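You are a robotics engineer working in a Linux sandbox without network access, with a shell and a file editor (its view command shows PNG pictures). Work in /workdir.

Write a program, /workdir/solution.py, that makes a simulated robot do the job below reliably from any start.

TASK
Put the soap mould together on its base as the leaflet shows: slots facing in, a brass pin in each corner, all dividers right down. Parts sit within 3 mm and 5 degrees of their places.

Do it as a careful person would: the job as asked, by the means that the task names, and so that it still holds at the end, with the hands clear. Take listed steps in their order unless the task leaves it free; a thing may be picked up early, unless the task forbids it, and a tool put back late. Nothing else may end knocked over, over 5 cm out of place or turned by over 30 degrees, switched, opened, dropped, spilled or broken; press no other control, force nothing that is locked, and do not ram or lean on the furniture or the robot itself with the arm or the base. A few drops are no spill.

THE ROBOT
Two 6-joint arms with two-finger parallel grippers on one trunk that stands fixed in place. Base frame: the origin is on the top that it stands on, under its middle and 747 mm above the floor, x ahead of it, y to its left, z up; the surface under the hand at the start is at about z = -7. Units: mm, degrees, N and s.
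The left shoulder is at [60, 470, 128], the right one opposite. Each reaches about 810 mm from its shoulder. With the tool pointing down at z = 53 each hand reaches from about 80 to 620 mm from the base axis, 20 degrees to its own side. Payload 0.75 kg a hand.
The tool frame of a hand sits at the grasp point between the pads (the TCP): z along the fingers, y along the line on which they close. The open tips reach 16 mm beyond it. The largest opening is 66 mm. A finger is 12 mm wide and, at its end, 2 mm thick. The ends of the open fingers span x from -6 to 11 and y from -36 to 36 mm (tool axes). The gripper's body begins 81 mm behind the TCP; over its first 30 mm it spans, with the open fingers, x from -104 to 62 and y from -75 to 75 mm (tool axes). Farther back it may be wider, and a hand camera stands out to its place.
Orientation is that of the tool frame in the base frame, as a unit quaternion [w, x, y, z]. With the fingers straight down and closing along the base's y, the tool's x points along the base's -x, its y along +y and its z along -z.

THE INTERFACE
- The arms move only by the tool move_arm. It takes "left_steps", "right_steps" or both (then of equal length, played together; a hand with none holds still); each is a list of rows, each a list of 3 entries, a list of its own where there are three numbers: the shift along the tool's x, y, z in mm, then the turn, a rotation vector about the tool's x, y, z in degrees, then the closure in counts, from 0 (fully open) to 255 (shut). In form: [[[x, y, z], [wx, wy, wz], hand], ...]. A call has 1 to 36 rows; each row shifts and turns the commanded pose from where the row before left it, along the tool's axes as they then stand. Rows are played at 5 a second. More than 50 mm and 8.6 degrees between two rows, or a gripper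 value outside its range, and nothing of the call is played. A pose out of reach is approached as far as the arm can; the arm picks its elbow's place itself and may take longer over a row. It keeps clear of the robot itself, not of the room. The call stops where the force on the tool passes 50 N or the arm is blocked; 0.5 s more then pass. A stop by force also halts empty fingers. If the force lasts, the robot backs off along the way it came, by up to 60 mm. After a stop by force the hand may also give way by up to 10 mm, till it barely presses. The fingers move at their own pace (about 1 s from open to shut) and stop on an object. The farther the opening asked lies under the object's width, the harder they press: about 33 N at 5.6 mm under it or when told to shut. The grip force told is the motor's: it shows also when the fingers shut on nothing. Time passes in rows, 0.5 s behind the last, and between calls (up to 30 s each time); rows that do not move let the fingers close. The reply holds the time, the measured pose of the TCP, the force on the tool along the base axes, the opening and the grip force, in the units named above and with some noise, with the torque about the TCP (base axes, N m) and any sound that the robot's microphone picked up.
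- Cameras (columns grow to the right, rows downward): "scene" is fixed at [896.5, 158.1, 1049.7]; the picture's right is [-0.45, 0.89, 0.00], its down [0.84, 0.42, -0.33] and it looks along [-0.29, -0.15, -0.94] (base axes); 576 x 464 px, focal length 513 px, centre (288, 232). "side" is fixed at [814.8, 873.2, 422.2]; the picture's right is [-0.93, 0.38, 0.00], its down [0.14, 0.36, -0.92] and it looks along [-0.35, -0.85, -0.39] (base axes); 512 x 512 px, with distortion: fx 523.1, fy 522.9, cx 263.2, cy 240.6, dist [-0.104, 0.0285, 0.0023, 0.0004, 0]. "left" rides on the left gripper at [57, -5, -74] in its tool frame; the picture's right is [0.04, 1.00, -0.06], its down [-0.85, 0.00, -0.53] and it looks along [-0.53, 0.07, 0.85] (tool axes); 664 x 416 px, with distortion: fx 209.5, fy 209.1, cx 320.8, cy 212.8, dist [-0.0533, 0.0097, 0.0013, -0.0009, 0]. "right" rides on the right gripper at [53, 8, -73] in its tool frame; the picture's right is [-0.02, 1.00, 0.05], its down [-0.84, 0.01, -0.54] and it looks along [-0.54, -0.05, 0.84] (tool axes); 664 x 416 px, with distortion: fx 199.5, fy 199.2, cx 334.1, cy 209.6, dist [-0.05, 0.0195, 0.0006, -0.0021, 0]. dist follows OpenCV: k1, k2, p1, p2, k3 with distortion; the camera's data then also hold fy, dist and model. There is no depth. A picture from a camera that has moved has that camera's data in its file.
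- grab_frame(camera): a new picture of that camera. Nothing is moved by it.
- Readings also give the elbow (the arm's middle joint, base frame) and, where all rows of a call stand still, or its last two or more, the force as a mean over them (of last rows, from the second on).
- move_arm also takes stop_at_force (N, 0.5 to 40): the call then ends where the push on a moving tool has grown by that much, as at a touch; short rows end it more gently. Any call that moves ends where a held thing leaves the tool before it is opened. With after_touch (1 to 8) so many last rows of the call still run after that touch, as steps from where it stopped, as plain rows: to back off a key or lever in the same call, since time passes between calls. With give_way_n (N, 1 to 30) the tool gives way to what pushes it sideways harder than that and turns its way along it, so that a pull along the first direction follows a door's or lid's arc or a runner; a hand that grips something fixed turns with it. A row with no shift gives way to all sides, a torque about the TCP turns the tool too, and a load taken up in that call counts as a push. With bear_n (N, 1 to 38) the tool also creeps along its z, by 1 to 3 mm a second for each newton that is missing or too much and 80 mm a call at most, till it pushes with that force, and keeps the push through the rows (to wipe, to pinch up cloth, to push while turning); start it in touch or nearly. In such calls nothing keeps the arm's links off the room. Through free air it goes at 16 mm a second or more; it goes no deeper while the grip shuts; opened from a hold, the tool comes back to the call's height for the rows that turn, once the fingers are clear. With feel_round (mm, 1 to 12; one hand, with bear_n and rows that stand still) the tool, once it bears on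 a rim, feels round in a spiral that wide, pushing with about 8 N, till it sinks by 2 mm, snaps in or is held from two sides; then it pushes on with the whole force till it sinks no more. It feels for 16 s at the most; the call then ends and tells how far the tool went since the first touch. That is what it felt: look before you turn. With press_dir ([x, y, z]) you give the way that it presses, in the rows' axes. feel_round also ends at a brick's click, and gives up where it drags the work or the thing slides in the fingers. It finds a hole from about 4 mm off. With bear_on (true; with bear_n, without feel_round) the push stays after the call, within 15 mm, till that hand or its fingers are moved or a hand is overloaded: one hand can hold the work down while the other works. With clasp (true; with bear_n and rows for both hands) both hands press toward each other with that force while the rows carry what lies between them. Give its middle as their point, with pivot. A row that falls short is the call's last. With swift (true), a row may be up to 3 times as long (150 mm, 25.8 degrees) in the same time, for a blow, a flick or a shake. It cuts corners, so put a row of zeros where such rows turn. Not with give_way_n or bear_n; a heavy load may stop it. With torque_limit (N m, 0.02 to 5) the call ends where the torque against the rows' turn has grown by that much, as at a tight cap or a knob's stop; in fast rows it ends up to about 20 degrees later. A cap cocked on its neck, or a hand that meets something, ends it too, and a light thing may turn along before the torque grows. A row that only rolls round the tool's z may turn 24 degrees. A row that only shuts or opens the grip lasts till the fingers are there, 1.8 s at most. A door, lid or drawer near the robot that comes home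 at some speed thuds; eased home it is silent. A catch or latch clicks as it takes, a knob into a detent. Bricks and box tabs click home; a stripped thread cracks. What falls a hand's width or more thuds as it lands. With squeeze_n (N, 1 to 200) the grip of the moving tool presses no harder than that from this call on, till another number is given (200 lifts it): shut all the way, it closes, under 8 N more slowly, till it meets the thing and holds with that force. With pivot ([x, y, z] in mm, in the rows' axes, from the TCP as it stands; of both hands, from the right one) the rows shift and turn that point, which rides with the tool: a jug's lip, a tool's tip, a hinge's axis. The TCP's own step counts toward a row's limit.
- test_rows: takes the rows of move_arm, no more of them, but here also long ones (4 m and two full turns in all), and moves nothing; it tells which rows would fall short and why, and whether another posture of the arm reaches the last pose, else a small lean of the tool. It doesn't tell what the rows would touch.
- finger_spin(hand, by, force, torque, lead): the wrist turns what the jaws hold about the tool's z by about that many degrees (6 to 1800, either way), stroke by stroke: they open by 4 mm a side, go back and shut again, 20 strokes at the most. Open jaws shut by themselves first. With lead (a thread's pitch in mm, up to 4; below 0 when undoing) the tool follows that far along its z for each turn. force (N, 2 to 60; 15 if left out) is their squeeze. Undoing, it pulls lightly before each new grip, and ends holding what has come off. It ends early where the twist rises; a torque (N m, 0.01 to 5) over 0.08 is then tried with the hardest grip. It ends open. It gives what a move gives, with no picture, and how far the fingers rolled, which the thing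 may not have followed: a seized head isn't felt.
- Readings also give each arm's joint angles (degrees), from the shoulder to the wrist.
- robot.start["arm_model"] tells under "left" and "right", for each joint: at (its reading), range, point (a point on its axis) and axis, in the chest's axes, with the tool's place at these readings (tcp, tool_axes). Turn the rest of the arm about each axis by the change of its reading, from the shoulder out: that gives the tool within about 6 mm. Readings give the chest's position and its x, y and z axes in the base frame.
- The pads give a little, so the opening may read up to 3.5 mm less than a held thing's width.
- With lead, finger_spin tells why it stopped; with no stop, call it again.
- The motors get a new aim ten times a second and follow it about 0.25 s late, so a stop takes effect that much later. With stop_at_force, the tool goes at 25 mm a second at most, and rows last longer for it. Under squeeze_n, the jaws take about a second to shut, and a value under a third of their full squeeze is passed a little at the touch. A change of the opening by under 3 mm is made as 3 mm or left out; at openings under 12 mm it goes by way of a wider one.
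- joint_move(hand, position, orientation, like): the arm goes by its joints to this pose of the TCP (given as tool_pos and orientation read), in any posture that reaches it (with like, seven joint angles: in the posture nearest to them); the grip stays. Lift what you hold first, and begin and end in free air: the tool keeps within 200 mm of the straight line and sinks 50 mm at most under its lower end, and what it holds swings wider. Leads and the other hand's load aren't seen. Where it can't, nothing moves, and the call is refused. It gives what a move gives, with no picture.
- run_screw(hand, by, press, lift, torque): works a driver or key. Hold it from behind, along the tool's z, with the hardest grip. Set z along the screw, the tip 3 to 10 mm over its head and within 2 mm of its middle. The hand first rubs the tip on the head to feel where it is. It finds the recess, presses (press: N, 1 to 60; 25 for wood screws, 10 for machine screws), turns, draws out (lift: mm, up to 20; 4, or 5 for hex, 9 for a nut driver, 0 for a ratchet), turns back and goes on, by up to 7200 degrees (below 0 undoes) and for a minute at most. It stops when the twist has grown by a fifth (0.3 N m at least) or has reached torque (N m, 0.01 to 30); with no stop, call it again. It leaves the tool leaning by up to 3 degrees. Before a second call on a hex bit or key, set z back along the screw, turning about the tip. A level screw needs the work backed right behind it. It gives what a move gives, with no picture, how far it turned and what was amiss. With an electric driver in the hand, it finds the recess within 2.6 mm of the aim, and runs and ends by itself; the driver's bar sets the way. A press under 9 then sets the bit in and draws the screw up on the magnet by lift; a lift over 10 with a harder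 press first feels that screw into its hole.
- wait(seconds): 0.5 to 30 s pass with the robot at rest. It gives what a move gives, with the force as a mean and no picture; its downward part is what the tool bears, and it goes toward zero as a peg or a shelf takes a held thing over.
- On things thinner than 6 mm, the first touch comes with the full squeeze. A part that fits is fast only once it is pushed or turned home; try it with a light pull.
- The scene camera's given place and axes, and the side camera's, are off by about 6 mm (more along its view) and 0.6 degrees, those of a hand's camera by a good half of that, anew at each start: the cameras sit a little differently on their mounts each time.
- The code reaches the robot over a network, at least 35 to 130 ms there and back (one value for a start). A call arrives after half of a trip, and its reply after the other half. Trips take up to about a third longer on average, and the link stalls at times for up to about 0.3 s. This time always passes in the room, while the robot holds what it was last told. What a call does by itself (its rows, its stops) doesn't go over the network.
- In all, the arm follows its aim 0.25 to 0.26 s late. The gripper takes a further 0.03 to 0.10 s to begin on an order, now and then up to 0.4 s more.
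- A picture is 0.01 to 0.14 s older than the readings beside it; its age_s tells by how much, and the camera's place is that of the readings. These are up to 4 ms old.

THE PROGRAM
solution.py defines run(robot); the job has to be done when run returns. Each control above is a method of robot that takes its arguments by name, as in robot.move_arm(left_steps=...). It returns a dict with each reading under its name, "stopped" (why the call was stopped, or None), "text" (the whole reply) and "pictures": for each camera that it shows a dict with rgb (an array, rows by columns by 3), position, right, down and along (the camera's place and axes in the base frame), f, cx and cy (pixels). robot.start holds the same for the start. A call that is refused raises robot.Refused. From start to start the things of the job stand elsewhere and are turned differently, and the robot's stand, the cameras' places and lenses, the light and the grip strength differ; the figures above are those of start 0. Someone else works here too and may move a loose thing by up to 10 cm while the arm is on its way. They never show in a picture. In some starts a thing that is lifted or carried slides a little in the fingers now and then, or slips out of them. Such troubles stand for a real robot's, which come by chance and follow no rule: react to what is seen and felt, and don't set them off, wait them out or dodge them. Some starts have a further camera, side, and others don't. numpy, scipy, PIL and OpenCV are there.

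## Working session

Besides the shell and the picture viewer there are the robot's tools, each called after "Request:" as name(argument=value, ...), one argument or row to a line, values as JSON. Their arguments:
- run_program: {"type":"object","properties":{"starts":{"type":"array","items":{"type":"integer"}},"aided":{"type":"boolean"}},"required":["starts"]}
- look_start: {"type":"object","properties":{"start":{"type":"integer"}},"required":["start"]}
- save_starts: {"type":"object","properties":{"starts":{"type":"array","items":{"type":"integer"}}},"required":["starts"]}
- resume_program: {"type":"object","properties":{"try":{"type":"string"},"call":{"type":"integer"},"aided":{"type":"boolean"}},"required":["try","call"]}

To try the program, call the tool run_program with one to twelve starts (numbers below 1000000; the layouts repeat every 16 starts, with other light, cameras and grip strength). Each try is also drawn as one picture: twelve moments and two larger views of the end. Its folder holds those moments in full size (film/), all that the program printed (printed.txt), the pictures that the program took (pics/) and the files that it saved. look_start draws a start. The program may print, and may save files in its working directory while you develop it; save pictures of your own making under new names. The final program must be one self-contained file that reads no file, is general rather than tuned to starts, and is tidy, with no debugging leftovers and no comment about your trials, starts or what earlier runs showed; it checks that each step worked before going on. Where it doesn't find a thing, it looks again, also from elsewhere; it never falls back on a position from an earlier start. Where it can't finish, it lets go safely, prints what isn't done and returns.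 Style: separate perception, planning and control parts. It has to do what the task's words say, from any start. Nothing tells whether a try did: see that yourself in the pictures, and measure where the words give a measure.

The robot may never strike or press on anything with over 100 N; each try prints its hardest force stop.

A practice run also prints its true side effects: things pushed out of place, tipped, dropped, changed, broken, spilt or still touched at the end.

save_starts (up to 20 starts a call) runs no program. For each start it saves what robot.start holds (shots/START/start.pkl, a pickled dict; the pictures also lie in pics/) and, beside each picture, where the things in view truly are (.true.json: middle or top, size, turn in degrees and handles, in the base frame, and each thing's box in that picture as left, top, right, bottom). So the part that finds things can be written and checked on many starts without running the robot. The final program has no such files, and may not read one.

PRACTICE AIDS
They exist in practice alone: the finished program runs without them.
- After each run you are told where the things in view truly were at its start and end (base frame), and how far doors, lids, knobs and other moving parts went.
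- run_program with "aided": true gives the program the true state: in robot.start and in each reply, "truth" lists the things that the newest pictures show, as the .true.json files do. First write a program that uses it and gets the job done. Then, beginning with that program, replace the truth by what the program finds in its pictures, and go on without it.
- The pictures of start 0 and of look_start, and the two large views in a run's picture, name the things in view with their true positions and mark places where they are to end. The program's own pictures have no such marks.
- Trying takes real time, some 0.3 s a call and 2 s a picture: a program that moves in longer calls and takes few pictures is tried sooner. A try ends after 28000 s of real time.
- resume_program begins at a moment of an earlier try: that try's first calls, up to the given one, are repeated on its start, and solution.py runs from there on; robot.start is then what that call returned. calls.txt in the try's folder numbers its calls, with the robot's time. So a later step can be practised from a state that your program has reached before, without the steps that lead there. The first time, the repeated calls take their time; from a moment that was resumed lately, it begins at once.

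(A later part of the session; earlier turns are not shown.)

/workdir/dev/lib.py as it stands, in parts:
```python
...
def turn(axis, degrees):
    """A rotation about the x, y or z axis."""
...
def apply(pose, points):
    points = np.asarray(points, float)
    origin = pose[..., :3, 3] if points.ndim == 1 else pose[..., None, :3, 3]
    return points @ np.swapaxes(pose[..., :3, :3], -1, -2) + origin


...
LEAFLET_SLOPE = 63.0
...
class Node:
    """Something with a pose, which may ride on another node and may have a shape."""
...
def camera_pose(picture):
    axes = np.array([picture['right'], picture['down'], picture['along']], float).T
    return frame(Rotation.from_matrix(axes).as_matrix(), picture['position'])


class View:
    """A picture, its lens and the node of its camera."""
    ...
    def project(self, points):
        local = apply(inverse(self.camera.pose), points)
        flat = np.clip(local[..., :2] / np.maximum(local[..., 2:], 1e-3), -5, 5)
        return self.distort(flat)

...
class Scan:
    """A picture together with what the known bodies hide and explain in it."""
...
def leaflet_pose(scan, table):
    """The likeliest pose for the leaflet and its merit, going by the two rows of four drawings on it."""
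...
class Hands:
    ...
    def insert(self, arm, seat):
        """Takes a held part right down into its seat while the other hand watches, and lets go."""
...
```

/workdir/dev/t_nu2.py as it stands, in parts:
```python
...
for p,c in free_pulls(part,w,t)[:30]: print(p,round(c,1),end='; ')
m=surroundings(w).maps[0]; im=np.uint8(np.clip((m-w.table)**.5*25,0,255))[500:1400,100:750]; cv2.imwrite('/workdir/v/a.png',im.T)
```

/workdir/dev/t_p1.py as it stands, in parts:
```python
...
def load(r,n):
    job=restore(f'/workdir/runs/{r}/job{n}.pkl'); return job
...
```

```bash
cd /workdir; cat src/h_control.py src/h_control2.py
```

```text
# ======================================================================================================
# Control
# ======================================================================================================


class Arm:
    """One arm, steered joint by joint so that the joints' sag and friction can be made up for."""

    FRICTION = np.array([0.15, 0.51, 0.18, 0.14, 0.17, 0.2])
    ENDS = np.array([(-173, -101, 21, -174, 0, -174), (173, 69, 175, 174, 125, 174)])
    STIFFNESS = np.array([2.0, 2.6, 4.5, 1.0, 2.4, 1.0]) * 1000

    def __init__(self, robot, side):
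        self.robot, self.side = robot, side
        self.outward = 1 if side == 'left' else -1
        self.linkage = Linkage(robot.start['chest position'] + SHOULDERS[int(side == 'right')])
        self.root = Node('correction by sight', np.eye(4))
        self.tool = Node('hand', np.eye(4), parent=self.root)
        self.offsets, self.opening = np.zeros(6), FULL_OPENING
        self.load = self.grasp = None
        self.read(robot.start)
        self.given_mount = self.mount = inverse(self.tool.pose) @ camera_pose(robot.start['pictures'][side])
        self.drift, self.way = np.zeros(6), np.zeros(6)
        self.command = self.aim(self.reading, 0)
        self.long_moves = self.tries = 0

    @property
    def joints(self):
        return self.reading + self.offsets

    def aim(self, reading, way):
        """The command under which the joints, turning this way, come to rest at a reading."""
        frames = self.linkage.frames(reading)
        upper, fore, hand = np.diff([frames[k][:3, 3] @ frames[0][:3, 0] for k in (0, 2, 3, 5)]) / 1000
        lever = np.cross(frames[5][:3, 3] - frames[3][:3, 3], -UP) / 1000
        sag = np.array([0, 3.8 * upper + 2.8 * fore + 0.3 * hand, 1.5 * fore + 0.9 * hand,
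                        1.8 * lever @ frames[3][:3, 2], 0.65 * lever @ frames[4][:3, 1], 0])
        return reading + self.drift - sag + way * (self.FRICTION + 0.4 * np.abs(sag))

    def read(self, reply):
        rotation = Rotation.from_quat(np.roll(reply[f'{self.side}_orientation'], -1)).as_matrix()
        pose = frame(rotation, reply[f'{self.side}_tool_pos'])
        told = np.delete(reply[f'{self.side}_joint angles'], 2) * np.where([1, 0, 0, 1, 0, 1], -self.outward, 1)
        rough = self.linkage.tool(told)
        miss = np.r_[pose[:3, 3] - rough[:3, 3], to_twist(pose @ inverse(rough))[3:]]
        system = np.vstack([self.linkage.jacobian(told), 1.5 * np.eye(6)])
        self.reading = told + np.linalg.lstsq(system, np.r_[miss, np.zeros(6)], rcond=None)[0]
        self.width = reply[f'{self.side}_width']
        self.tool.local, self.tool.shape = self.linkage.tool(self.joints), hand_shape(round(self.width))

    def calibrate(self, offsets, mount):
        self.offsets, self.mount = offsets, mount
        self.tool.local = self.linkage.tool(self.joints)

    def posture(self, poses):
        return self.linkage.joints(inverse(self.root.pose) @ poses)

    def leeway(self, joints):
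        """How far the joint that is nearest to its end can still turn."""
        return np.minimum(joints - self.offsets - self.ENDS[0], self.ENDS[1] - joints + self.offsets).min(-1)

    def play(self, commands, **options):
        """Sends joint commands as rows of tool steps."""
        closure = round(255 * (1 - self.opening / FULL_OPENING))
        rows = []
        for start, end in itertools.pairwise([self.command, *commands]):
            for count in itertools.count(2):
                poses = self.linkage.tool(np.linspace(start, end, count))
                steps = to_twist(inverse(poses[:-1]) @ poses[1:])
                if length(steps[:, :3]).max() < 49 and length(steps[:, 3:]).max() < 8.4:
                    break
            rows += [[step[:3], step[3:], closure] for step in steps.tolist()]
        self.command = commands[-1]
        for first in range(0, len(rows), 36):
            try:
                reply = self.robot.move_arm(**{f'{self.side}_steps': rows[first:first + 36]}, **options)
                self.read(reply)
                stopped = reply['stopped']
            except self.robot.Refused as refusal:
                stopped = refusal
            if stopped:
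                self.command, self.long_moves = self.aim(self.reading, 0), 0
                raise Trouble(f'the {self.side} arm stopped: {stopped}')

    def follow(self, path, learning=0.35):
        """Runs along joint angles, one set a row, and learns from where the joints end up."""
        commands, driven, reached = [self.command], np.zeros(6, bool), self.reading
        for target in np.asarray(path) - self.offsets:
            going = np.abs(target - reached) > 0.02
            way = np.where(going, np.sign(target - reached), self.way)
            if len(commands) == 1 and (way != self.way).any():
                commands.append(np.where(way != self.way, self.aim(reached, 0.7 * way), self.command))
            self.way, driven, reached = way, driven | going, np.where(going, target, reached)
            commands.append(np.where(going, self.aim(target, way), commands[-1]))
        self.play(commands[1:])
        self.drift = self.drift + learning * driven * (self.command - self.aim(self.reading, self.way))

    def surprise(self):
        """How far the command is from the one that the readings call for, and the worst of that in the main joints."""
        excess = self.command + self.drift - self.aim(self.reading, self.way)
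        return excess, np.abs(excess[[0, 1, 2, 4]]).max()

    def travel(self, corners):
        """A long move through joint postures. The drift of the command is reckoned out afterwards."""
        path, self.root.pose = [], np.eye(4)
        for start, end in itertools.pairwise([self.joints, *corners]):
            step = to_twist(inverse(self.linkage.tool(start)) @ self.linkage.tool(end))
            rows = max(length(step[:3]) / 32, length(step[3:]) / 6.5, np.abs(end - start).max() / 7.5)
            path += list(np.linspace(start, end, int(rows + 1.95))[1:])
        if path:
            before = path[-2] if len(path) > 1 else self.joints
            self.follow(path[:-1] + [before + share * (path[-1] - before) for share in (0.6, 0.9, 1)], 0)
        if len(path) > 3:
            if self.surprise()[1] > 0.6:
                self.follow(path[-1] - np.outer([0.6, 0.3, 0.1, 0, 0], self.way), 0)
            excess, worst = self.surprise()
            self.long_moves = 1 if worst > 0.9 else self.long_moves + 1
            self.command = self.command - excess / min(self.long_moves, 8)
            self.drift = 0.4 * self.surprise()[0]

    def slide(self, pose, pace=10.0, free=True):
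        """A straight move of so many mm a row, ending gently."""
        step = to_twist(inverse(self.tool.pose) @ pose)
        rows = int(max(length(step[:3]), 3 * length(step[3:])) / pace) + 1
        shares = np.r_[np.arange(1, rows), rows - 0.25, rows] / rows
        path = self.posture(between(self.tool.pose, pose, shares))
        if np.abs(np.diff([self.joints, *path], axis=0)).max() > 25 or self.leeway(path[-1]) < 0:
            raise Trouble(f'the {self.side} arm cannot go straight there')
        self.follow(path, 0.35 * free)

    def rise(self, height):
        """Goes straight up, as far as the arm's reach allows."""
        poses = shift(z=np.arange(height, 0, -5)) @ self.tool.pose
        path = self.posture(poses)
        fine = (np.abs(path - self.joints).max(1) < 50) & (self.leeway(path) > 0.1)
        if fine.any():
            self.slide(poses[fine][0], 8, False)

    def haul(self, poses):
        """Pulls something heavy along a path, making up for the lag that it causes."""
        drift, path = self.drift, self.posture(poses)
        self.follow(np.vstack([np.linspace(a, b, 4)[1:] for a, b in itertools.pairwise([self.joints, *path])]), 0.7)
        if 3 < self.miss(poses[-1]) < 30:
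            self.follow(path[[-1, -1]], 0)
        self.drift = drift
        self.relax()

    def miss(self, pose):
        step = to_twist(inverse(self.tool.pose) @ pose)
        return max(length(step[:3]), 2 * length(step[3:]))

    def settle(self, pose, tolerance=0.9):
        """Goes to a pose in free air and corrects until it is there."""
        for _ in range(4):
            if self.miss(pose) < tolerance:
                break
            self.slide(pose)

    def press(self, forces):
        """Bears on what the tool touches with one force after the other, a row each. The last one stays."""
        torques = np.degrees(np.asarray(forces, float) @ self.linkage.jacobian(self.joints)[:3])
        self.play([self.aim(self.reading, np.clip(8 * twist, -1, 1)) + twist for twist in torques / self.STIFFNESS])

    def relax(self):
        self.way = np.zeros(6)
        self.play([self.aim(self.reading, 0)])

    def grip(self, opening, squeeze=200):
        rows = 2 + int(abs(opening - self.width) / 13)
        self.opening = opening
        self.play([self.command] * rows, squeeze_n=squeeze)

    def holds(self, width):
        return max(width - 3.5, 0.3 * width) < self.width < width + 3

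    def take(self, part, grasp):
        """Shuts the fingers on a part, which centres it between the pads."""
        self.grip(0)
        if not self.holds(grasp.widths):
            self.grip(opening_for(max(grasp.widths, self.width), 8))
            raise Trouble(f'the {part.kind} is not between the fingers')
        part.ride_on(self.tool)
        part.local = from_twist(to_twist(part.local @ grasp.poses) * (1, 0, 1, 0, 1, 0)) @ inverse(grasp.poses)
        self.load, self.grasp, self.tries = part, grasp, 0

    def check_load(self):
        if not self.holds(self.grasp.widths):
            raise Trouble(f'the {self.load.kind} has slipped out')

    def let_go(self, slack=8):
        if self.load is not None and self.load.parent is self.tool:
            self.load.ride_on(None)
        self.load = self.grasp = None
        self.grip(opening_for(self.width + 1, slack))

# Half the length of what has to fit between two guides, and how far the part is slid to and fro to get it in.
CLOSE_FIT = {SHORT_WALL: (65.6, 2.1, 1.3), LONG_DIVIDER: (116.2, 0.5, 0.5), CROSS_DIVIDER: (69.4, 0.8, 0.8)}
# Heights over the seat, and how far outward a wall keeps there to pass the liner and the other walls.
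OUTWARD = {LONG_WALL: ((1, 3), (0.5, 1.6)), SHORT_WALL: ((1, 3, 10, 17), (0.5, 1.6, 1.6, 4))}
FEELING = np.array([(0, 0), (0, 0), (0, 1.4), (0, -1.4), (0, 0), (1.4, 0), (-1.4, 0), (1.6, 1.6),
                    (0, 0), (-1.6, -1.6), (-1.6, 1.6), (1.6, -1.6)])
ROCKING = np.array([(0, 0), (0, -1), (1, 0), (0, 1), (-1, 0), (0, -1), (0, 1), (0, 0)])


def rocking_push(force, axes):
    """Forces that bear down while they sway to all sides, and end in a light push."""
    forces = np.c_[ROCKING * (1.5 + force / 5), [-force] * (len(ROCKING) - 1) + [-3]]
    return np.repeat(forces, 2, 0) @ axes[:3, :3].T


class Insertion:
    """Takes one held part into its seat: lined up by sight, and lowered by feel."""

    def __init__(self, arm, seat, watch):
        self.arm, self.seat, self.watch = arm, seat, watch
        self.part, self.height = arm.load, ENTRY[seat.kind] * seat.world.scale
        self.bias, self.lead = np.zeros(2), np.zeros(2)
        self.held = self.square = self.part.local
        self.arrival = self.tool(shift(0, -8 * (seat.kind == SHORT_WALL), self.height + 14))

    @property
    def level(self):
        return self.seat.relative(self.part)[2, 3]

    def goal(self, offset):
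        """The part's pose at an offset from its seat. Near the mouth it goes by the guides."""
        middle = self.seat.mating_pose() if offset[2, 3] > self.height - 15 else self.seat.pose
        outward = np.interp(offset[2, 3], *OUTWARD[self.seat.kind]) if self.seat.kind in WALLS else 0
        return middle @ shift(y=-outward) @ offset

    def tool(self, offset):
        return self.goal(offset) @ inverse(self.part.local)

    def stray(self, offset):
        """Where the two ends of the part's foot are, seen from where they should be."""
        feet = self.seat.ends * (1, 0, 0)
        return apply(inverse(self.goal(offset)) @ self.part.pose, feet) - feet

    def is_at(self, offset, tolerance):
        return length(self.stray(offset) * (1, 1, 0.35)).max() < tolerance

    def steady(self):
        """Takes back half of a pin's seeming lean toward a pad. It shows badly, so that errors in it would add up."""
        pad = inverse(self.square) @ move(PAD)
        change = to_twist(move(-PAD) @ self.part.local @ pad)
        self.part.local = move(PAD) @ from_twist(change * (1, 0.5, 1, 0.5, 1, 0.5)) @ inverse(pad)

    def look(self, arrived=False):
        self.arm.check_load()
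        if arrived:
            self.square = self.part.local
        elif self.seat.kind == PIN:
            self.steady()
        self.watch(in_seat(self.part) if self.level < self.height / 3 else in_grip(self.arm, 1.3), arrived)

    def line_up(self, offset):
        self.bias = np.zeros(2)
        for _ in range(4):
            if angle_between(self.held[:3, 2], self.part.local[:3, 2]) > 12:
                raise Trouble(f'the {self.part.kind} has turned in the fingers')
            for _ in range(4):
                if not self.is_at(offset, 0.8):
                    self.arm.slide(self.tool(offset), 6)
            self.look()
            if self.is_at(offset, 1.2):
                return
        if not self.is_at(offset, 4):
            raise Trouble(f'the {self.part.kind} cannot be lined up')

    def step(self, offset, pace=2.5):
        """A short move that may end in touch, aimed off by how the last ones strayed."""
        self.arm.slide(self.tool(shift(*self.bias) @ offset), pace, False)
        self.bias = 0.7 * self.bias - 0.55 * self.stray(offset).mean(0)[:2].clip(-2, 2)

    def lower(self, aside, bottom, patience):
        """Goes down in short steps; tells whether the part kept up to within so many mm."""
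        for level in np.linspace(self.level, bottom, max(0, int((self.level - bottom) / 6)) + 2)[1:]:
            self.step(shift(*aside, level), 4)
            if self.level > level + patience:
                return False
        return True

    def enter(self, aside, end):
        """One try at getting the part into its seat, a close fit with one end first; tells whether it is in."""
        x, y = aside + self.lead
        if self.seat.kind in CLOSE_FIT:
            half, back, forth = CLOSE_FIT[self.seat.kind]
            tilt = turn('y', end * np.degrees(3.2 / half))
            back, x = x / 2 - back * end, x / 2 + forth * end
            self.line_up(shift(back, y, self.height + 7) @ tilt)
            self.step(shift(back, y, self.height) @ tilt)
            for _ in range(2):
                if not self.is_at(shift(x, y, self.height) @ tilt, 1.0):
                    self.step(shift(x, y, self.height) @ tilt)
        else:
            self.line_up(shift(x, y, self.height + 4))
        self.step(shift(x, y, self.height - 4))
        self.lead = (self.lead - 0.6 * self.stray(shift(*aside, self.level)).mean(0)[:2]).clip(-2, 2)
        depth = max(self.height - 13, -2)
        if not self.lower(aside / 2, depth, 5) and depth > 0:
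            return False
        self.look()
        beside, above, _ = self.seat.misfit(self.part)
        return beside < 7 and above < max(depth + 6.5, 12)

    def astray(self):
        """How far the worse end of a divider is to one side of its slot, and which end that is."""
        ends = self.stray(shift(z=self.level))[:, 1] * (self.seat.kind in DIVIDERS)
        return max(zip(ends, (-1, 1)), key=lambda end: abs(end[0]))

    def ease(self, count):
        """Draws a caught part up a little. A divider is also swept across, for an end beside its slot to find it."""
        offset = shift(z=self.level + 7 + count)
        if self.seat.kind in DIVIDERS:
            aside, end = self.astray()
            sweep = (2 + count) * (-np.sign(aside) if count % 2 or abs(aside) > 2 else (-1) ** (count // 2))
            offset = offset @ shift(y=sweep) @ turn('z', 25 * sweep * end / SLABS[self.seat.kind][0])
        self.arm.slide(self.tool(offset), 3, False)
        self.bias = np.zeros(2)
        self.step(shift(z=self.level))
        self.look()

    def work_down(self):
        """Lowers an entered part, easing it wherever it catches; tells whether it got near the bottom.

        A divider that catches may be wedging the walls apart, so at first it is rather entered anew.
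        """
        near, divider = 9 if self.seat.kind in WALLS else 6, self.seat.kind in DIVIDERS
        for count, aside in enumerate(FEELING[:1 if divider and self.seat.tries < 3 else 7] * (not divider)):
            if count:
                self.ease(count)
            if self.level > max(self.height - 3, near):
                return False
            if self.lower(aside, -3, 4.5 + count) or (self.level < near and abs(self.astray()[0]) < 2 + count / 4):
                return True
        return False

    def scrape(self):
        """Slides a wall that stands on the rim or on the liner across into its groove."""
        for force in (3, 4, 5):
            above, inward = self.seat.misfit(self.part).above, self.seat.relative(self.part)[1, 3]
            if above > 2.2:
                push = self.seat.pose[:3, :3] @ (0, force if above - inward > ENTRY[LONG_WALL] else -force, -2)
                self.arm.press(np.outer([0.5, 0.8, 1, 1, 1, 0.4], push))
                self.look()

    def press_home(self):
        """Presses harder and harder; tells whether the part went down."""
        for force in (4, 9, 16):
            self.arm.press(rocking_push(force, self.seat.pose))
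            self.look()
            if self.seat.misfit(self.part).above < 1 + force / 16:
                return True
            if self.seat.kind in WALLS:
                self.scrape()
        return self.seat.misfit(self.part).above < (2.5 if self.seat.kind in WALLS else 7)

    def run(self):
        self.look(True)
        for end in (1, -1, 1, -1):
            aside = FEELING[self.seat.tries % len(FEELING)]
            self.seat.tries += 1
            self.arm.tries += 1
            if self.enter(aside, end) and self.work_down() and self.press_home():
                return
            self.arm.rise(max(self.height + 8 - self.level, 3))
            self.look()
        raise Trouble(f'the {self.part.kind} does not go in')
```

```bash
cd /workdir; cat src/i_skills.py src/j_job.py
```

```text
class Hands:
    """What the two arms can do together."""

    def __init__(self, world, arms, eyes):
        self.world, self.arms, self.eyes = world, arms, eyes

    def other(self, arm):
        return self.arms[1 - self.arms.index(arm)]

    def terrain(self):
        return surroundings(self.world, *[arm.load for arm in self.arms])

    def route(self, arm, goal, terrain=None):
        other = self.other(arm)
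        return route(arm, goal, terrain or self.terrain(), loaded_balls(other, other.joints))

    def go(self, arm, goal, terrain=None):
        arm.travel(self.route(arm, goal, terrain)[0])
        if arm.load is not None:
            arm.check_load()

    def park(self, arm, terrain=None):
        goal = arm.linkage.tool(raised(arm, arm.linkage.joints(parked(arm)), self.world.table + 110))
        if arm.miss(goal) > 40:
            self.go(arm, goal, terrain)

    def look_from(self, arm, tool, terrain):
        """A picture from a pose, or from as near to it as the arm gets."""
        with suppress(Trouble):
            self.go(arm, tool, terrain)
        return self.eyes.of(arm)

    def neighbours(self, part):
        near = [body for body in self.world.of_kind(*SLABS) if length(body.centre - part.centre) < 150]
        return [body for body in self.world.stands + near if body is not part]

    def pick(self, arm, part, grasp):
        def look(spread, arrived=False):
            seen = self.eyes.watch([arm], self.neighbours(part), at_rest(part, spread), arrived=arrived)
            part.confirm(seen.subject, 0.3 if arrived else 0.2)

        def over(height):
            tool = part.pose @ grasp.poses
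            return move(height * unit(UP - tool[2, 1] * tool[:3, 1])) @ tool

        self.park(self.other(arm))
        arm.opening = opening_for(grasp.widths, 30)
        self.go(arm, shift(z=35) @ over(0))
        look(2.5, True)
        part.failed_picks.append(over(0))
        arm.opening = opening_for(grasp.widths, slack_for(part.kind, grasp.widths))
        arm.settle(over(18 if part.kind == PIN else 26))
        look(1)
        arm.settle(over(15 if part.kind == PIN else 24))
        tips = hand_points(round(arm.opening))[0]
        grounded = surroundings(self.world).headroom(apply(over(0), tips[tips[:, 2] > PAD[2]]), 0) < 2
        arm.slide(over(-(1.2 if part.kind == PIN else 3) * grounded), 6, False)
        if arm.miss(over(0)) > 1.5 and not grounded:
            arm.slide(over(0), 6, False)
        if arm.miss(over(0)) > 6:
            raise Trouble(f'something is in the way of the {part.kind}')
        arm.take(part, grasp)
        arm.rise(60)
        arm.check_load()
        part.failed_picks.pop()
        self.check_grip(arm)

    def check_grip(self, arm):
        """Looks at a part that has just been taken. A hand sees it edge on, so a big turn is in doubt."""
        part, before = arm.load, arm.load.local
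        self.eyes.watch([arm], [part], in_grip(arm))
        part.in_doubt = length(to_twist(inverse(before) @ part.local)[3:]) > 8

    def show(self, arm, tool):
        """Lets the other hand see from the side how a part lies in the fingers."""
        part = arm.load
        self.park(self.other(arm))
        self.go(arm, tool)
        onlookers = self.post_watcher(arm, [part.pose], [part.shape.low, part.shape.high])
        self.eyes.watch(onlookers, self.world.mould, in_grip(arm, 1.5), arrived=True)

    def hand_over(self, giver, taker, meeting, grasp):
        part = giver.load

        def look(arrived=False):
            giver.check_load()
            part.confirm(self.eyes.watch([giver, taker], [part], in_grip(giver, 1.5), arrived=arrived).subject, 0.15)

        self.park(taker)
        self.go(giver, meeting @ inverse(part.local))
        taker.opening = opening_for(grasp.widths, 22)
        self.go(taker, part.pose @ backed_off(grasp.poses))
        look(True)
        taker.settle(part.pose @ backed_off(grasp.poses, 28), 1.5)
        look()
        taker.settle(part.pose @ grasp.poses, 1.2)
        giver.check_load()
        held = inverse(part.local)
        taker.take(part, grasp)
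        part.given_up.append((giver, held))
        giver.let_go(18)
        giver.slide(giver.tool.pose @ inverse(held) @ backed_off(held), 12)
        self.park(giver)
        self.check_grip(taker)

    def post_watcher(self, worker, poses, points, bearing=0):
        """Brings the free hand to where it sees the work; gives the hands that can look."""
        watcher, terrain = self.other(worker), self.terrain()
        watcher.opening = FULL_OPENING
        for tool in lookouts(watcher, worker, poses, np.array(points), terrain, bearing)[:12]:
            corners, room = self.route(watcher, tool, terrain)
            if room > 20:
                watcher.travel(corners)
                return [worker, watcher]
        return [worker]

    def watch_mould(self, arms, seat, subject, arrived=False):
        mould = [body for body in self.world.mould if body is not subject.node]
        others = [in_place(guide) for guide in seat.guides] + [on_table(self.world.base, 0.6, 0.2)]
        seen = self.eyes.watch(arms, mould, subject, others, arrived)
        self.world.base.confirm(seen.anchors, 0.4 if arrived else 0.3)
        subject.node.confirm(seen.subject, 0.15)
        if seat.kind == SHORT_WALL or (seat.kind == PIN and arrived):
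            for guide in seat.guides:
                guide.occupant.confirm(standing(seen.outlines, guide.occupant), 0.31)

    def insert(self, arm, seat):
        """Takes a held part right down into its seat while the other hand watches, and lets go."""
        part, onlookers = arm.load, []
        insertion = Insertion(arm, seat, partial(self.watch_mould, onlookers, seat))
        post = partial(self.post_watcher, arm, seat.pose @ shift(z=np.array([1, 0, 1]) * ENTRY[seat.kind] + (0, 0, 35)),
                       seat.ends * (1, 1, 0))
        self.park(self.other(arm))
        self.go(arm, insertion.arrival)
        if seat.kind == PIN and arm.tries:
            self.watch_mould(post(90), seat, in_grip(arm, WRENCHED), True)
        onlookers += post()
        insertion.run()
        arm.let_go()
        arm.rise(40)
        self.watch_mould(onlookers, seat, in_seat(part))
        if seat.occupant is part:
            part.ride_on(self.world.base)
        self.park(self.other(arm))

    def push_down(self, arm, seat, touch):
        """Presses a seated part home with the shut fingers."""
        part = seat.occupant
        self.park(self.other(arm))
        arm.opening = 0
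        self.go(arm, shift(z=25) @ part.pose @ touch)
        self.watch_mould([arm], seat, in_seat(part), True)
        arm.settle(shift(z=7) @ part.pose @ touch)
        arm.slide(shift(z=-3 - seat.misfit(part).above) @ part.pose @ touch, 2.5, False)
        arm.press(np.outer([4, 8, 12, 15, 15, 15, 8, 2], -UP))
        part.pose = shift(z=min(0, (arm.tool.pose - part.pose @ touch)[2, 3])) @ part.pose
        arm.rise(40)

    def nudge(self, arm, part, touch, pull):
        """Bears on a lying part with the shut fingers and slides it along."""
        self.park(self.other(arm))
        arm.opening = 0
        self.go(arm, shift(z=25) @ touch)
        arm.settle(shift(z=6) @ touch, 2)
        part.moves += 1
        arm.haul(move(np.linspace(0 * pull, pull, 2 + int(length(pull) / 18)) - 6 * UP) @ touch)
        part.pose = move((arm.tool.pose - touch)[:3, 3] * (1, 1, 0)) @ part.pose
        arm.rise(50)
        part.confirm(self.eyes.watch([arm], self.world.stands, on_table(part, 6, 6, 2)).subject, 0.5)

    def put_down(self, arm, pose):
        part = arm.load
        self.go(arm, shift(z=30) @ pose @ inverse(part.local))
        self.eyes.watch([arm], self.world.stands, in_grip(arm), arrived=True)
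        arm.settle(shift(z=6) @ pose @ inverse(part.local))
        arm.slide(shift(z=-2) @ pose @ inverse(part.local), 2, False)
        arm.relax()
        arm.let_go(14)
        part.pose = shift(z=pose[2, 3] - part.pose[2, 3]) @ part.pose
        arm.rise(45)
        part.confirm(self.eyes.watch([arm], self.world.stands, on_table(part, 1.5, 1, 0.5)).subject, 0.35)

    def drag(self, arm, stand, grasp, width, poses):
        """Pinches the base or a board and draws it over the table, with all that rests on it."""
        steps = inverse(stand.pose) @ poses
        riders = self.world.on_board if stand.kind == PIN_BOARD else []

        def look(shift_spread, turn_spread):
            seen = self.eyes.watch([arm], self.world.stands, on_table(stand, shift_spread, turn_spread))
            for part, place in zip(riders, places):
                part.pose = stand.pose @ place
            stand.confirm(seen.subject, 0.27)

        places = [inverse(stand.pose) @ part.pose for part in riders]
        self.park(self.other(arm))
        arm.opening = width + 12
        self.go(arm, shift(z=30) @ stand.pose @ grasp)
        look(3, 1)
        arm.settle(shift(z=11) @ stand.pose @ grasp)
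        arm.slide(shift(z=-2) @ stand.pose @ grasp, 4, False)
        arm.grip(0)
        if arm.holds(width):
            held = inverse(stand.pose) @ arm.tool.pose
            stand.moves += 1
            arm.haul(stand.pose @ steps @ held)
            stand.pose = stand.pose @ steps[-1]
            stand.pose = move((arm.tool.pose - stand.pose @ held)[:3, 3] * (1, 1, 0)) @ stand.pose
        arm.let_go(10)
        arm.rise(70)
        look(7, 4)

# ======================================================================================================
# The job
# ======================================================================================================

MOST_SETBACKS = 9


class Job:
    def __init__(self, robot):
        self.world = World()
        self.arms = [Arm(robot, side) for side in ('left', 'right')]
        self.eyes = Eyes(robot, self.world, self.arms)
        self.hands = Hands(self.world, self.arms, self.eyes)
        self.transfers = {}
        self.focus = np.zeros(3)
        self.base_home, self.ready, self.inspected = None, False, False

    def unknown_terrain(self):
        """The obstacles while a part may stand anywhere."""
        loads = [arm.load for arm in self.arms]
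        return Terrain(self.world.table + 75, [body for body in self.world.bodies if body not in loads])

    def overviews(self):
        """Pictures of the whole table, one after the other: from the fixed camera, then from the raised hands."""
        yield self.eyes.scene()
        yield self.eyes.scene()
        for arm in self.arms:
            home = arm.joints
            high = raised(arm, home, self.world.table + 320)
            arm.travel([high])
            views = []
            for tool in overlooks(arm):
                arm.travel([arm.linkage.joints(tool)])
                views.append(self.eyes.of(arm))
            arm.travel([high, home])
            yield from views

    def calibration_views(self):
        views, terrain, boards = [], self.unknown_terrain(), self.world.of_kind(WALL_BOARD, PIN_BOARD)
        for arm in self.arms:
            board = min(boards, key=lambda board: length(board.centre - arm.linkage.shoulder))
            for target, count in ((board, 4), (self.world.base, 5)):
                for tool in calibration_poses(arm, target.centre, terrain, count):
                    arm.opening = (FULL_OPENING, FULL_OPENING, 20)[len(views) % 3]
                    views.append(self.hands.look_from(arm, tool, terrain))
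            self.hands.park(arm, terrain)
        return views

    def survey(self):
        """Finds the things on the table, and calibrates the arms and the cameras by them."""
        for arm in self.arms:
            arm.travel([arm.linkage.joints(parked(arm))])
        for _ in range(3):
            self.eyes.forget()
            if not any(map(self.eyes.find_stands, self.overviews())):
                continue
            before = self.eyes.clarity(self.eyes.scene())
            views, scene = self.calibration_views(), self.eyes.scene()
            unmoved = np.allclose(self.eyes.clarity(scene), before, rtol=0.2, atol=0.02)
            if unmoved and Calibration(self.world, self.arms, [scene], views).run():
                self.eyes.find_leaflet(scene)
                self.eyes.find_missing([scene] + views)
                self.transfers = {kind: Transfers(kind, self.world, self.arms) for kind in SEATS}
                self.base_home, self.focus = self.world.base.pose, self.world.pin_stock
                if any(map(self.world.missing, (*WALLS, LONG_DIVIDER))):
                    self.focus = self.world.of_kind(WALL_BOARD)[0].centre
                return
        raise Trouble('the base, the boards and the leaflet cannot be made out')

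    def look_around(self, target, count=3):
        arm = min(self.arms, key=lambda arm: (arm.load is not None, length(arm.linkage.shoulder - target)))
        terrain, views = self.unknown_terrain(), []
        self.hands.park(self.hands.other(arm), terrain)
        arm.opening = FULL_OPENING
        for tool in search_poses(arm, target, terrain, count):
            views.append(self.hands.look_from(arm, tool, terrain))
            self.eyes.register(views[-1])
        return views

    def withdraw(self):
        for arm in sorted(self.arms, key=lambda arm: -length(arm.tool.pose[:3, 3] - self.focus)):
            self.hands.park(arm, self.unknown_terrain())

    def take_stock(self):
        """Looks at where the work was, and then at other places for as long as a part is missing."""
        world = self.world
        self.withdraw()
        views = [self.eyes.scene()]
        if world.base in self.eyes.follow_stands(views[0]):
            self.base_home, self.ready = world.base.pose, False
        self.eyes.find_leaflet(views[0])
        for target in (self.focus, world.pin_stock, *(body.centre for body in world.stands)):
            views += self.look_around(np.r_[target[:2], world.table + 20])
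            self.eyes.review(views)
            if not any(map(world.missing, SEATS)):
                return
        world.letdowns.clear()

    def inspect(self, seats):
        """Measures how the parts in these seats sit."""
        parts = [seat.occupant for seat in seats]
        views = self.look_around(np.mean([part.centre for part in parts], 0), 4)
        for part in parts:
            self.eyes.inspect(views, part, in_seat(part))

    def make_ready(self):
        """Draws the base to where its seats are in reach, unless a pin has to be taken out of the way first."""
        world = self.world
        mover = BaseMover(world, self.arms, self.transfers.values(), self.base_home)
        plan = early_pick(world, self.transfers[PIN], world.base.pose if mover.good_enough() else mover.target)
        if plan:
            self.pick(plan)
            return
        self.focus = world.base.centre
        for _ in range(5):
            drag = None if mover.good_enough() else mover.next_drag()
            if drag is None:
                break
            self.hands.drag(*drag)
        self.ready = True

    def fetch(self, kind):
        if not self.world.loose(kind):
            raise Trouble(f'no {kind} is seen')
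        plan = next_pick(self.world, self.transfers, kind)
        if np.isfinite(plan.cost) or not self.bring_into_reach(plan.part):
            self.pick(plan)

    def bring_into_reach(self, part):
        """Slides a part that no hand can grip, or the board that it is at; tells whether there was a way to."""
        world, self.focus = self.world, part.centre
        if fallen(part) and part.moves < 4 and (nudge := nudge_plan(part, world, self.transfers[part.kind])):
            self.hands.nudge(*nudge)
        elif length(part.centre - world.pin_board.centre) < 260 and (drag := board_drag(world, self.arms)):
            self.hands.drag(*drag)
        else:
            return False
        return True

    def pick(self, plan):
        self.focus = plan.part.centre
        if not np.isfinite(plan.cost):
            self.world.forget(plan.part)
            raise Trouble(f'no {plan.part.kind} can be reached')
        plan.part.pose = plan.part.pose @ plan.turn
        self.hands.pick(plan.arm, plan.part, plan.grasp)

    def put_away(self, arm):
        spot = free_spot(arm, self.world, self.transfers[arm.load.kind])
        if spot is None:
            raise Trouble(f'there is no room for the {arm.load.kind}')
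        self.focus = spot[:3, 3]
        arm.load.moves += 1
        self.hands.put_down(arm, spot)

    def make_sure(self, arm):
        part = arm.load
        if (tool := self.transfers[part.kind].showing_place(arm)) is not None:
            self.hands.show(arm, tool)
        part.in_doubt = False

    def deliver(self, arm):
        """Takes the part in a hand one step further: into a seat, or to the other hand."""
        part = arm.load
        step = self.transfers[part.kind].next_move(arm, self.world.free_seats(part.kind))
        if isinstance(step, Seating):
            part.pose, self.focus = part.pose @ inverse(step.turn), step.seat.pose[:3, 3]
            self.hands.insert(arm, step.seat)
        elif isinstance(step, Handover):
            self.hands.hand_over(*step)
        else:
            self.put_away(arm)
            if part.moves > 2:
                raise Trouble(f'the {part.kind} cannot be brought to its place')

    def repair(self, seat):
        """Has a closer look at a part that seems not to sit right, and presses it home if need be."""
        seat.repairs += 1
        self.inspect([seat])
        push = seat.faulty and pushing_place(seat, self.arms)
        if push:
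            self.hands.push_down(*push)
            self.inspect([seat])

    def recover(self):
        for arm in self.arms:
            if arm.load is not None:
                self.focus, arm.load.in_doubt = arm.load.centre, True
                if not arm.holds(arm.grasp.widths):
                    self.world.bodies.remove(arm.load)
                    arm.let_go()
            elif not arm.opening:
                arm.let_go()
            arm.rise(40)
        self.take_stock()

    def advance(self):
        """Does the next thing that the mould needs; tells whether there was one."""
        kind = next(filter(self.world.free_seats, SEATS), None)
        holder = next((arm for arm in self.arms if arm.load), None)
        faulty = next((seat for seat in self.world.seats if seat.faulty and seat.repairs < 2), None)
        in_the_way = [part for part in self.world.mould if part.kind == SHORT_WALL and kind == LONG_WALL]
        if holder and holder.load.in_doubt:
            self.make_sure(holder)
        elif holder and holder.load.kind == kind:
            self.deliver(holder)
        elif holder:
            self.put_away(holder)
        elif in_the_way:
            self.pick(self.transfers[SHORT_WALL].best_pick(in_the_way, []))
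        elif faulty:
            self.repair(faulty)
        elif kind and not self.ready:
            self.make_ready()
        elif kind:
            self.fetch(kind)
        elif not self.inspected:
            self.inspected = True
            self.inspect(self.world.seats)
        else:
            return False
        return True

    def assemble(self):
        """Goes on until the mould is complete, or until one part has given too much trouble."""
        unsure, setbacks = any(map(self.world.missing, SEATS)), Counter()
        for _ in range(150):
            try:
                if unsure:
                    self.recover()
                elif not self.advance():
                    return
                unsure = False
            except Trouble:
                unsure = True
                setbacks[len(self.world.mould)] += 1
                if max(setbacks.values()) > MOST_SETBACKS:
                    raise

    def wind_up(self):
        """Lays down what is still held and takes the hands clear."""
        for arm, _ in itertools.product(self.arms, range(2)):
            with suppress(Trouble):
                if arm.load is not None:
                    self.put_away(arm)
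        with suppress(Trouble):
            self.withdraw()

    def undone(self):
        if not self.transfers:
            return ['the whole mould']
        return [f'a {seat.kind} ' + ('may not sit right' if seat.occupant else 'is not in its place')
                for seat in self.world.seats if seat.faulty or not seat.occupant]


def run(robot):
    job = Job(robot)
    try:
        job.survey()
        job.assemble()
    except Trouble as trouble:
        print(f'Giving up: {trouble}.')
    job.wind_up()
    print('Not done: ' + '; '.join(job.undone()) if job.undone() else 'The mould is assembled.')
```

```bash
cd /workdir; ls shots | tr '\n' ' '; echo; ls shots/$(ls shots | head -1) shots/$(ls shots | head -1)/pics; ls runs | tail -20 | tr '\n' ' '; echo; du -sh runs; df -h /workdir | tail -1; cat mont.py crop.py tr.py; awk 'length>120{print FILENAME": "FNR}' src/*.py; python -m pyflakes dev/lib.py 2>&1 | head
```

```text
0 1 10 11 12 13 15 16 17 18 19 2 20 21 22 23 24 25 26 27 28 29 3 30 31 32 33 34 35 36 37 38 39 4 40 41 42 43 44 45 47 48 49 5 50 51 52 53 54 55 7 8 9 
shots/0:
pics
start.pkl

shots/0/pics:
000_left.json
000_left.png
000_left.true.json
000_right.json
000_right.png
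000_right.true.json
000_scene.json
000_scene.png
000_scene.true.json
000_side.json
000_side.png
000_side.true.json
029_start23 029_start24 029_start28 029_start31 030_start51 030_start56 030_start65 030_start68 030_start71 030_start73 030_start82 031_start107 031_start67 031_start70 031_start74 031_start76 031_start77 031_start78 031_start79 031_start85 
14G	runs
/dev/vda        252G   16G   66G  20% /
import sys,cv2,numpy as np
out=sys.argv[1]; cols=int(sys.argv[2]); sc=float(sys.argv[3]); fs=sys.argv[4:]
ims=[]
for f in fs:
    im=cv2.imread(f); im=cv2.resize(im,None,fx=sc,fy=sc,interpolation=cv2.INTER_CUBIC if sc>1 else cv2.INTER_AREA)
    cv2.putText(im,'/'.join(f.split('/')[-3:]).replace('/pics',''),(5,15),0,0.45,(0,255,255),1); ims.append(im)
H=max(i.shape[0] for i in ims);W=max(i.shape[1] for i in ims)
ims=[cv2.copyMakeBorder(i,0,H-i.shape[0],0,W-i.shape[1],0) for i in ims]
while len(ims)%cols: ims.append(ims[0]*0)
cv2.imwrite(out,np.vstack([np.hstack(ims[i:i+cols]) for i in range(0,len(ims),cols)]))
import sys,cv2,numpy as np
# crop.py out scale cols file:x0,y0,x1,y1 ...
out=sys.argv[1]; sc=float(sys.argv[2]); cols=int(sys.argv[3]); ims=[]
for a in sys.argv[4:]:
    f,b=a.split(':'); x0,y0,x1,y1=map(int,b.split(','))
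    ims.append(cv2.resize(cv2.imread(f)[y0:y1,x0:x1],None,fx=sc,fy=sc,interpolation=cv2.INTER_CUBIC))
H=max(i.shape[0] for i in ims);W=max(i.shape[1] for i in ims)
ims=[cv2.copyMakeBorder(i,0,H-i.shape[0],0,W-i.shape[1],0) for i in ims]
while len(ims)%cols: ims.append(ims[0]*0)
cv2.imwrite(out,np.vstack([np.hstack(ims[i:i+cols]) for i in range(0,len(ims),cols)]))
import json,glob,sys,pickle
def things(s):
    out=[]
    for c in ['scene','side','left','right']:
        try: t=json.load(open(f'/workdir/shots/{s}/pics/000_{c}.true.json'))['things']
        except: continue
        for a in t:
            if not any(a['name']==b['name'] and a.get('centre')==b.get('centre') for b in out): out.append(a)
    return out
if __name__=='__main__':
  for s in sys.argv[1:]:
    d=pickle.load(open(f'shots/{s}/start.pkl','rb'))
    print('==',s,d['left_tool_pos'],d['right_tool_pos'],list(d['pictures']),d['pictures']['scene']['position'],d['pictures']['scene']['f'])
    for a in sorted(things(s),key=lambda a:a['name']):
        print(a['name'][:11],*[int(v) for v in a['centre']],'|',*[int(v) for v in a['size']],'|',int(a['yaw']),a['tilt'],end=' ; ')
    print()
python3.13: No module named pyflakes
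```

```bash
cd /workdir; cat dev/z_trace.py; cat dev/sum.sh; head -c 1500 runs/031_start67/calls.txt
```

```text
import sys as _sys; _sys.path.insert(0,'/workdir/dev')
exec(open('/workdir/dev/trace_body.py').read())
for d in runs/$1_start*; do echo "== $d H=$(grep -c HAND_OVER $d/log.txt)"; grep -E 'TROUBLE|!!|REPAIR|PUSH_DOWN|failed|PUT_DOWN|SCRAPE|INSERT|Traceback' $d/log.txt | awk '/INSERT/{last=$0; next} {if(last){print last; last=""}; print}' | cut -c1-130; grep END $d/log.txt | cut -c1-260; done
1 3.6 s move_arm
2 5.4 s move_arm
3 10.4 s move_arm
4 10.5 s grab_frame
5 12.4 s grab_frame
6 18.2 s move_arm
7 18.2 s grab_frame
8 22.1 s move_arm
9 23.9 s move_arm
10 23.9 s grab_frame
11 30.4 s move_arm
12 30.4 s grab_frame
13 36.7 s move_arm
14 36.8 s grab_frame
15 40.6 s move_arm
16 42.4 s move_arm
17 42.5 s grab_frame
18 47.1 s move_arm
19 47.2 s grab_frame
20 49.6 s move_arm
21 49.7 s grab_frame
22 56.6 s move_arm
23 56.7 s grab_frame
24 60.7 s move_arm
25 60.8 s grab_frame
26 65.6 s move_arm
27 71.0 s move_arm
28 72.8 s move_arm
29 72.9 s grab_frame
30 77.1 s move_arm
31 77.2 s grab_frame
32 82.2 s move_arm
33 82.3 s grab_frame
34 90.1 s move_arm
35 93.1 s move_arm
36 93.2 s grab_frame
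37 97.0 s move_arm
38 98.8 s move_arm
39 98.9 s grab_frame
40 104.5 s move_arm
41 106.3 s move_arm
42 106.4 s grab_frame
43 114.2 s move_arm
44 119.6 s move_arm
45 119.7 s grab_frame
46 123.3 s move_arm
47 125.1 s move_arm
48 125.2 s grab_frame
49 132.6 s move_arm
50 132.6 s grab_frame
51 138.3 s move_arm
52 138.3 s grab_frame
53 174.1 s move_arm
54 174.2 s grab_frame
55 175.8 s move_arm
56 176.7 s move_arm
57 178.9 s move_arm
58 184.9 s move_arm
59 188.7 s move_arm
60 189.9 s move_arm
61 190.7 s move_arm
62 191.9 s move_arm
63 194.7 s move_arm
64 194.8 s grab_frame
65 206.4 s move_arm
66 208.5 s move_arm
67 216.4 s move_arm
68 219.8 s move_arm
69 219.9 s grab_frame
70 221.4 s move_arm
71 222.6 s move_arm
72 223.6 s move_arm
73 223.7 s grab_frame
74 225.1 s move_arm
75 226.2 s move_arm
```

```bash
cd /workdir; export OMP_NUM_THREADS=1 OPENBLAS_NUM_THREADS=1; cat > dev/t_leaf.py <<'EOF'
import sys,glob,json,pickle,cv2,numpy as np
sys.path.insert(0,'/workdir/dev')
from lib import *
ims=[]
for d in sorted(glob.glob('/workdir/runs/03[01]_start*')):
    f=sorted(glob.glob(d+'/pics/*scene*.png'))
    f=f[1] if len(f)>1 else f[0]
    j=json.load(open(f[:-4]+'.json')); j['rgb']=cv2.imread(f)[...,::-1]
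    v=View(j,Node('camera',camera_pose(j)))
    m,p=leaflet_pose(Scan(v,[]),-6)
    x,y=np.meshgrid(np.arange(-210,210,1.0),np.arange(297,0,-1.0))
    pts=apply(p@turn('x',LEAFLET_SLOPE),np.c_[x.ravel(),y.ravel(),0*x.ravel()])
    px=v.project(pts).reshape(*x.shape,2).astype(np.float32)
    im=cv2.remap(cv2.imread(f),px,None,cv2.INTER_CUBIC)
    cv2.putText(im,d.split('start')[-1],(5,15),0,0.5,(0,0,255),1); ims.append(im)
cv2.imwrite('/workdir/v/a.png',np.vstack([np.hstack(ims[i:i+4]) for i in range(0,16,4)]))
EOF
python dev/t_leaf.py
```

```text
(no output)
```

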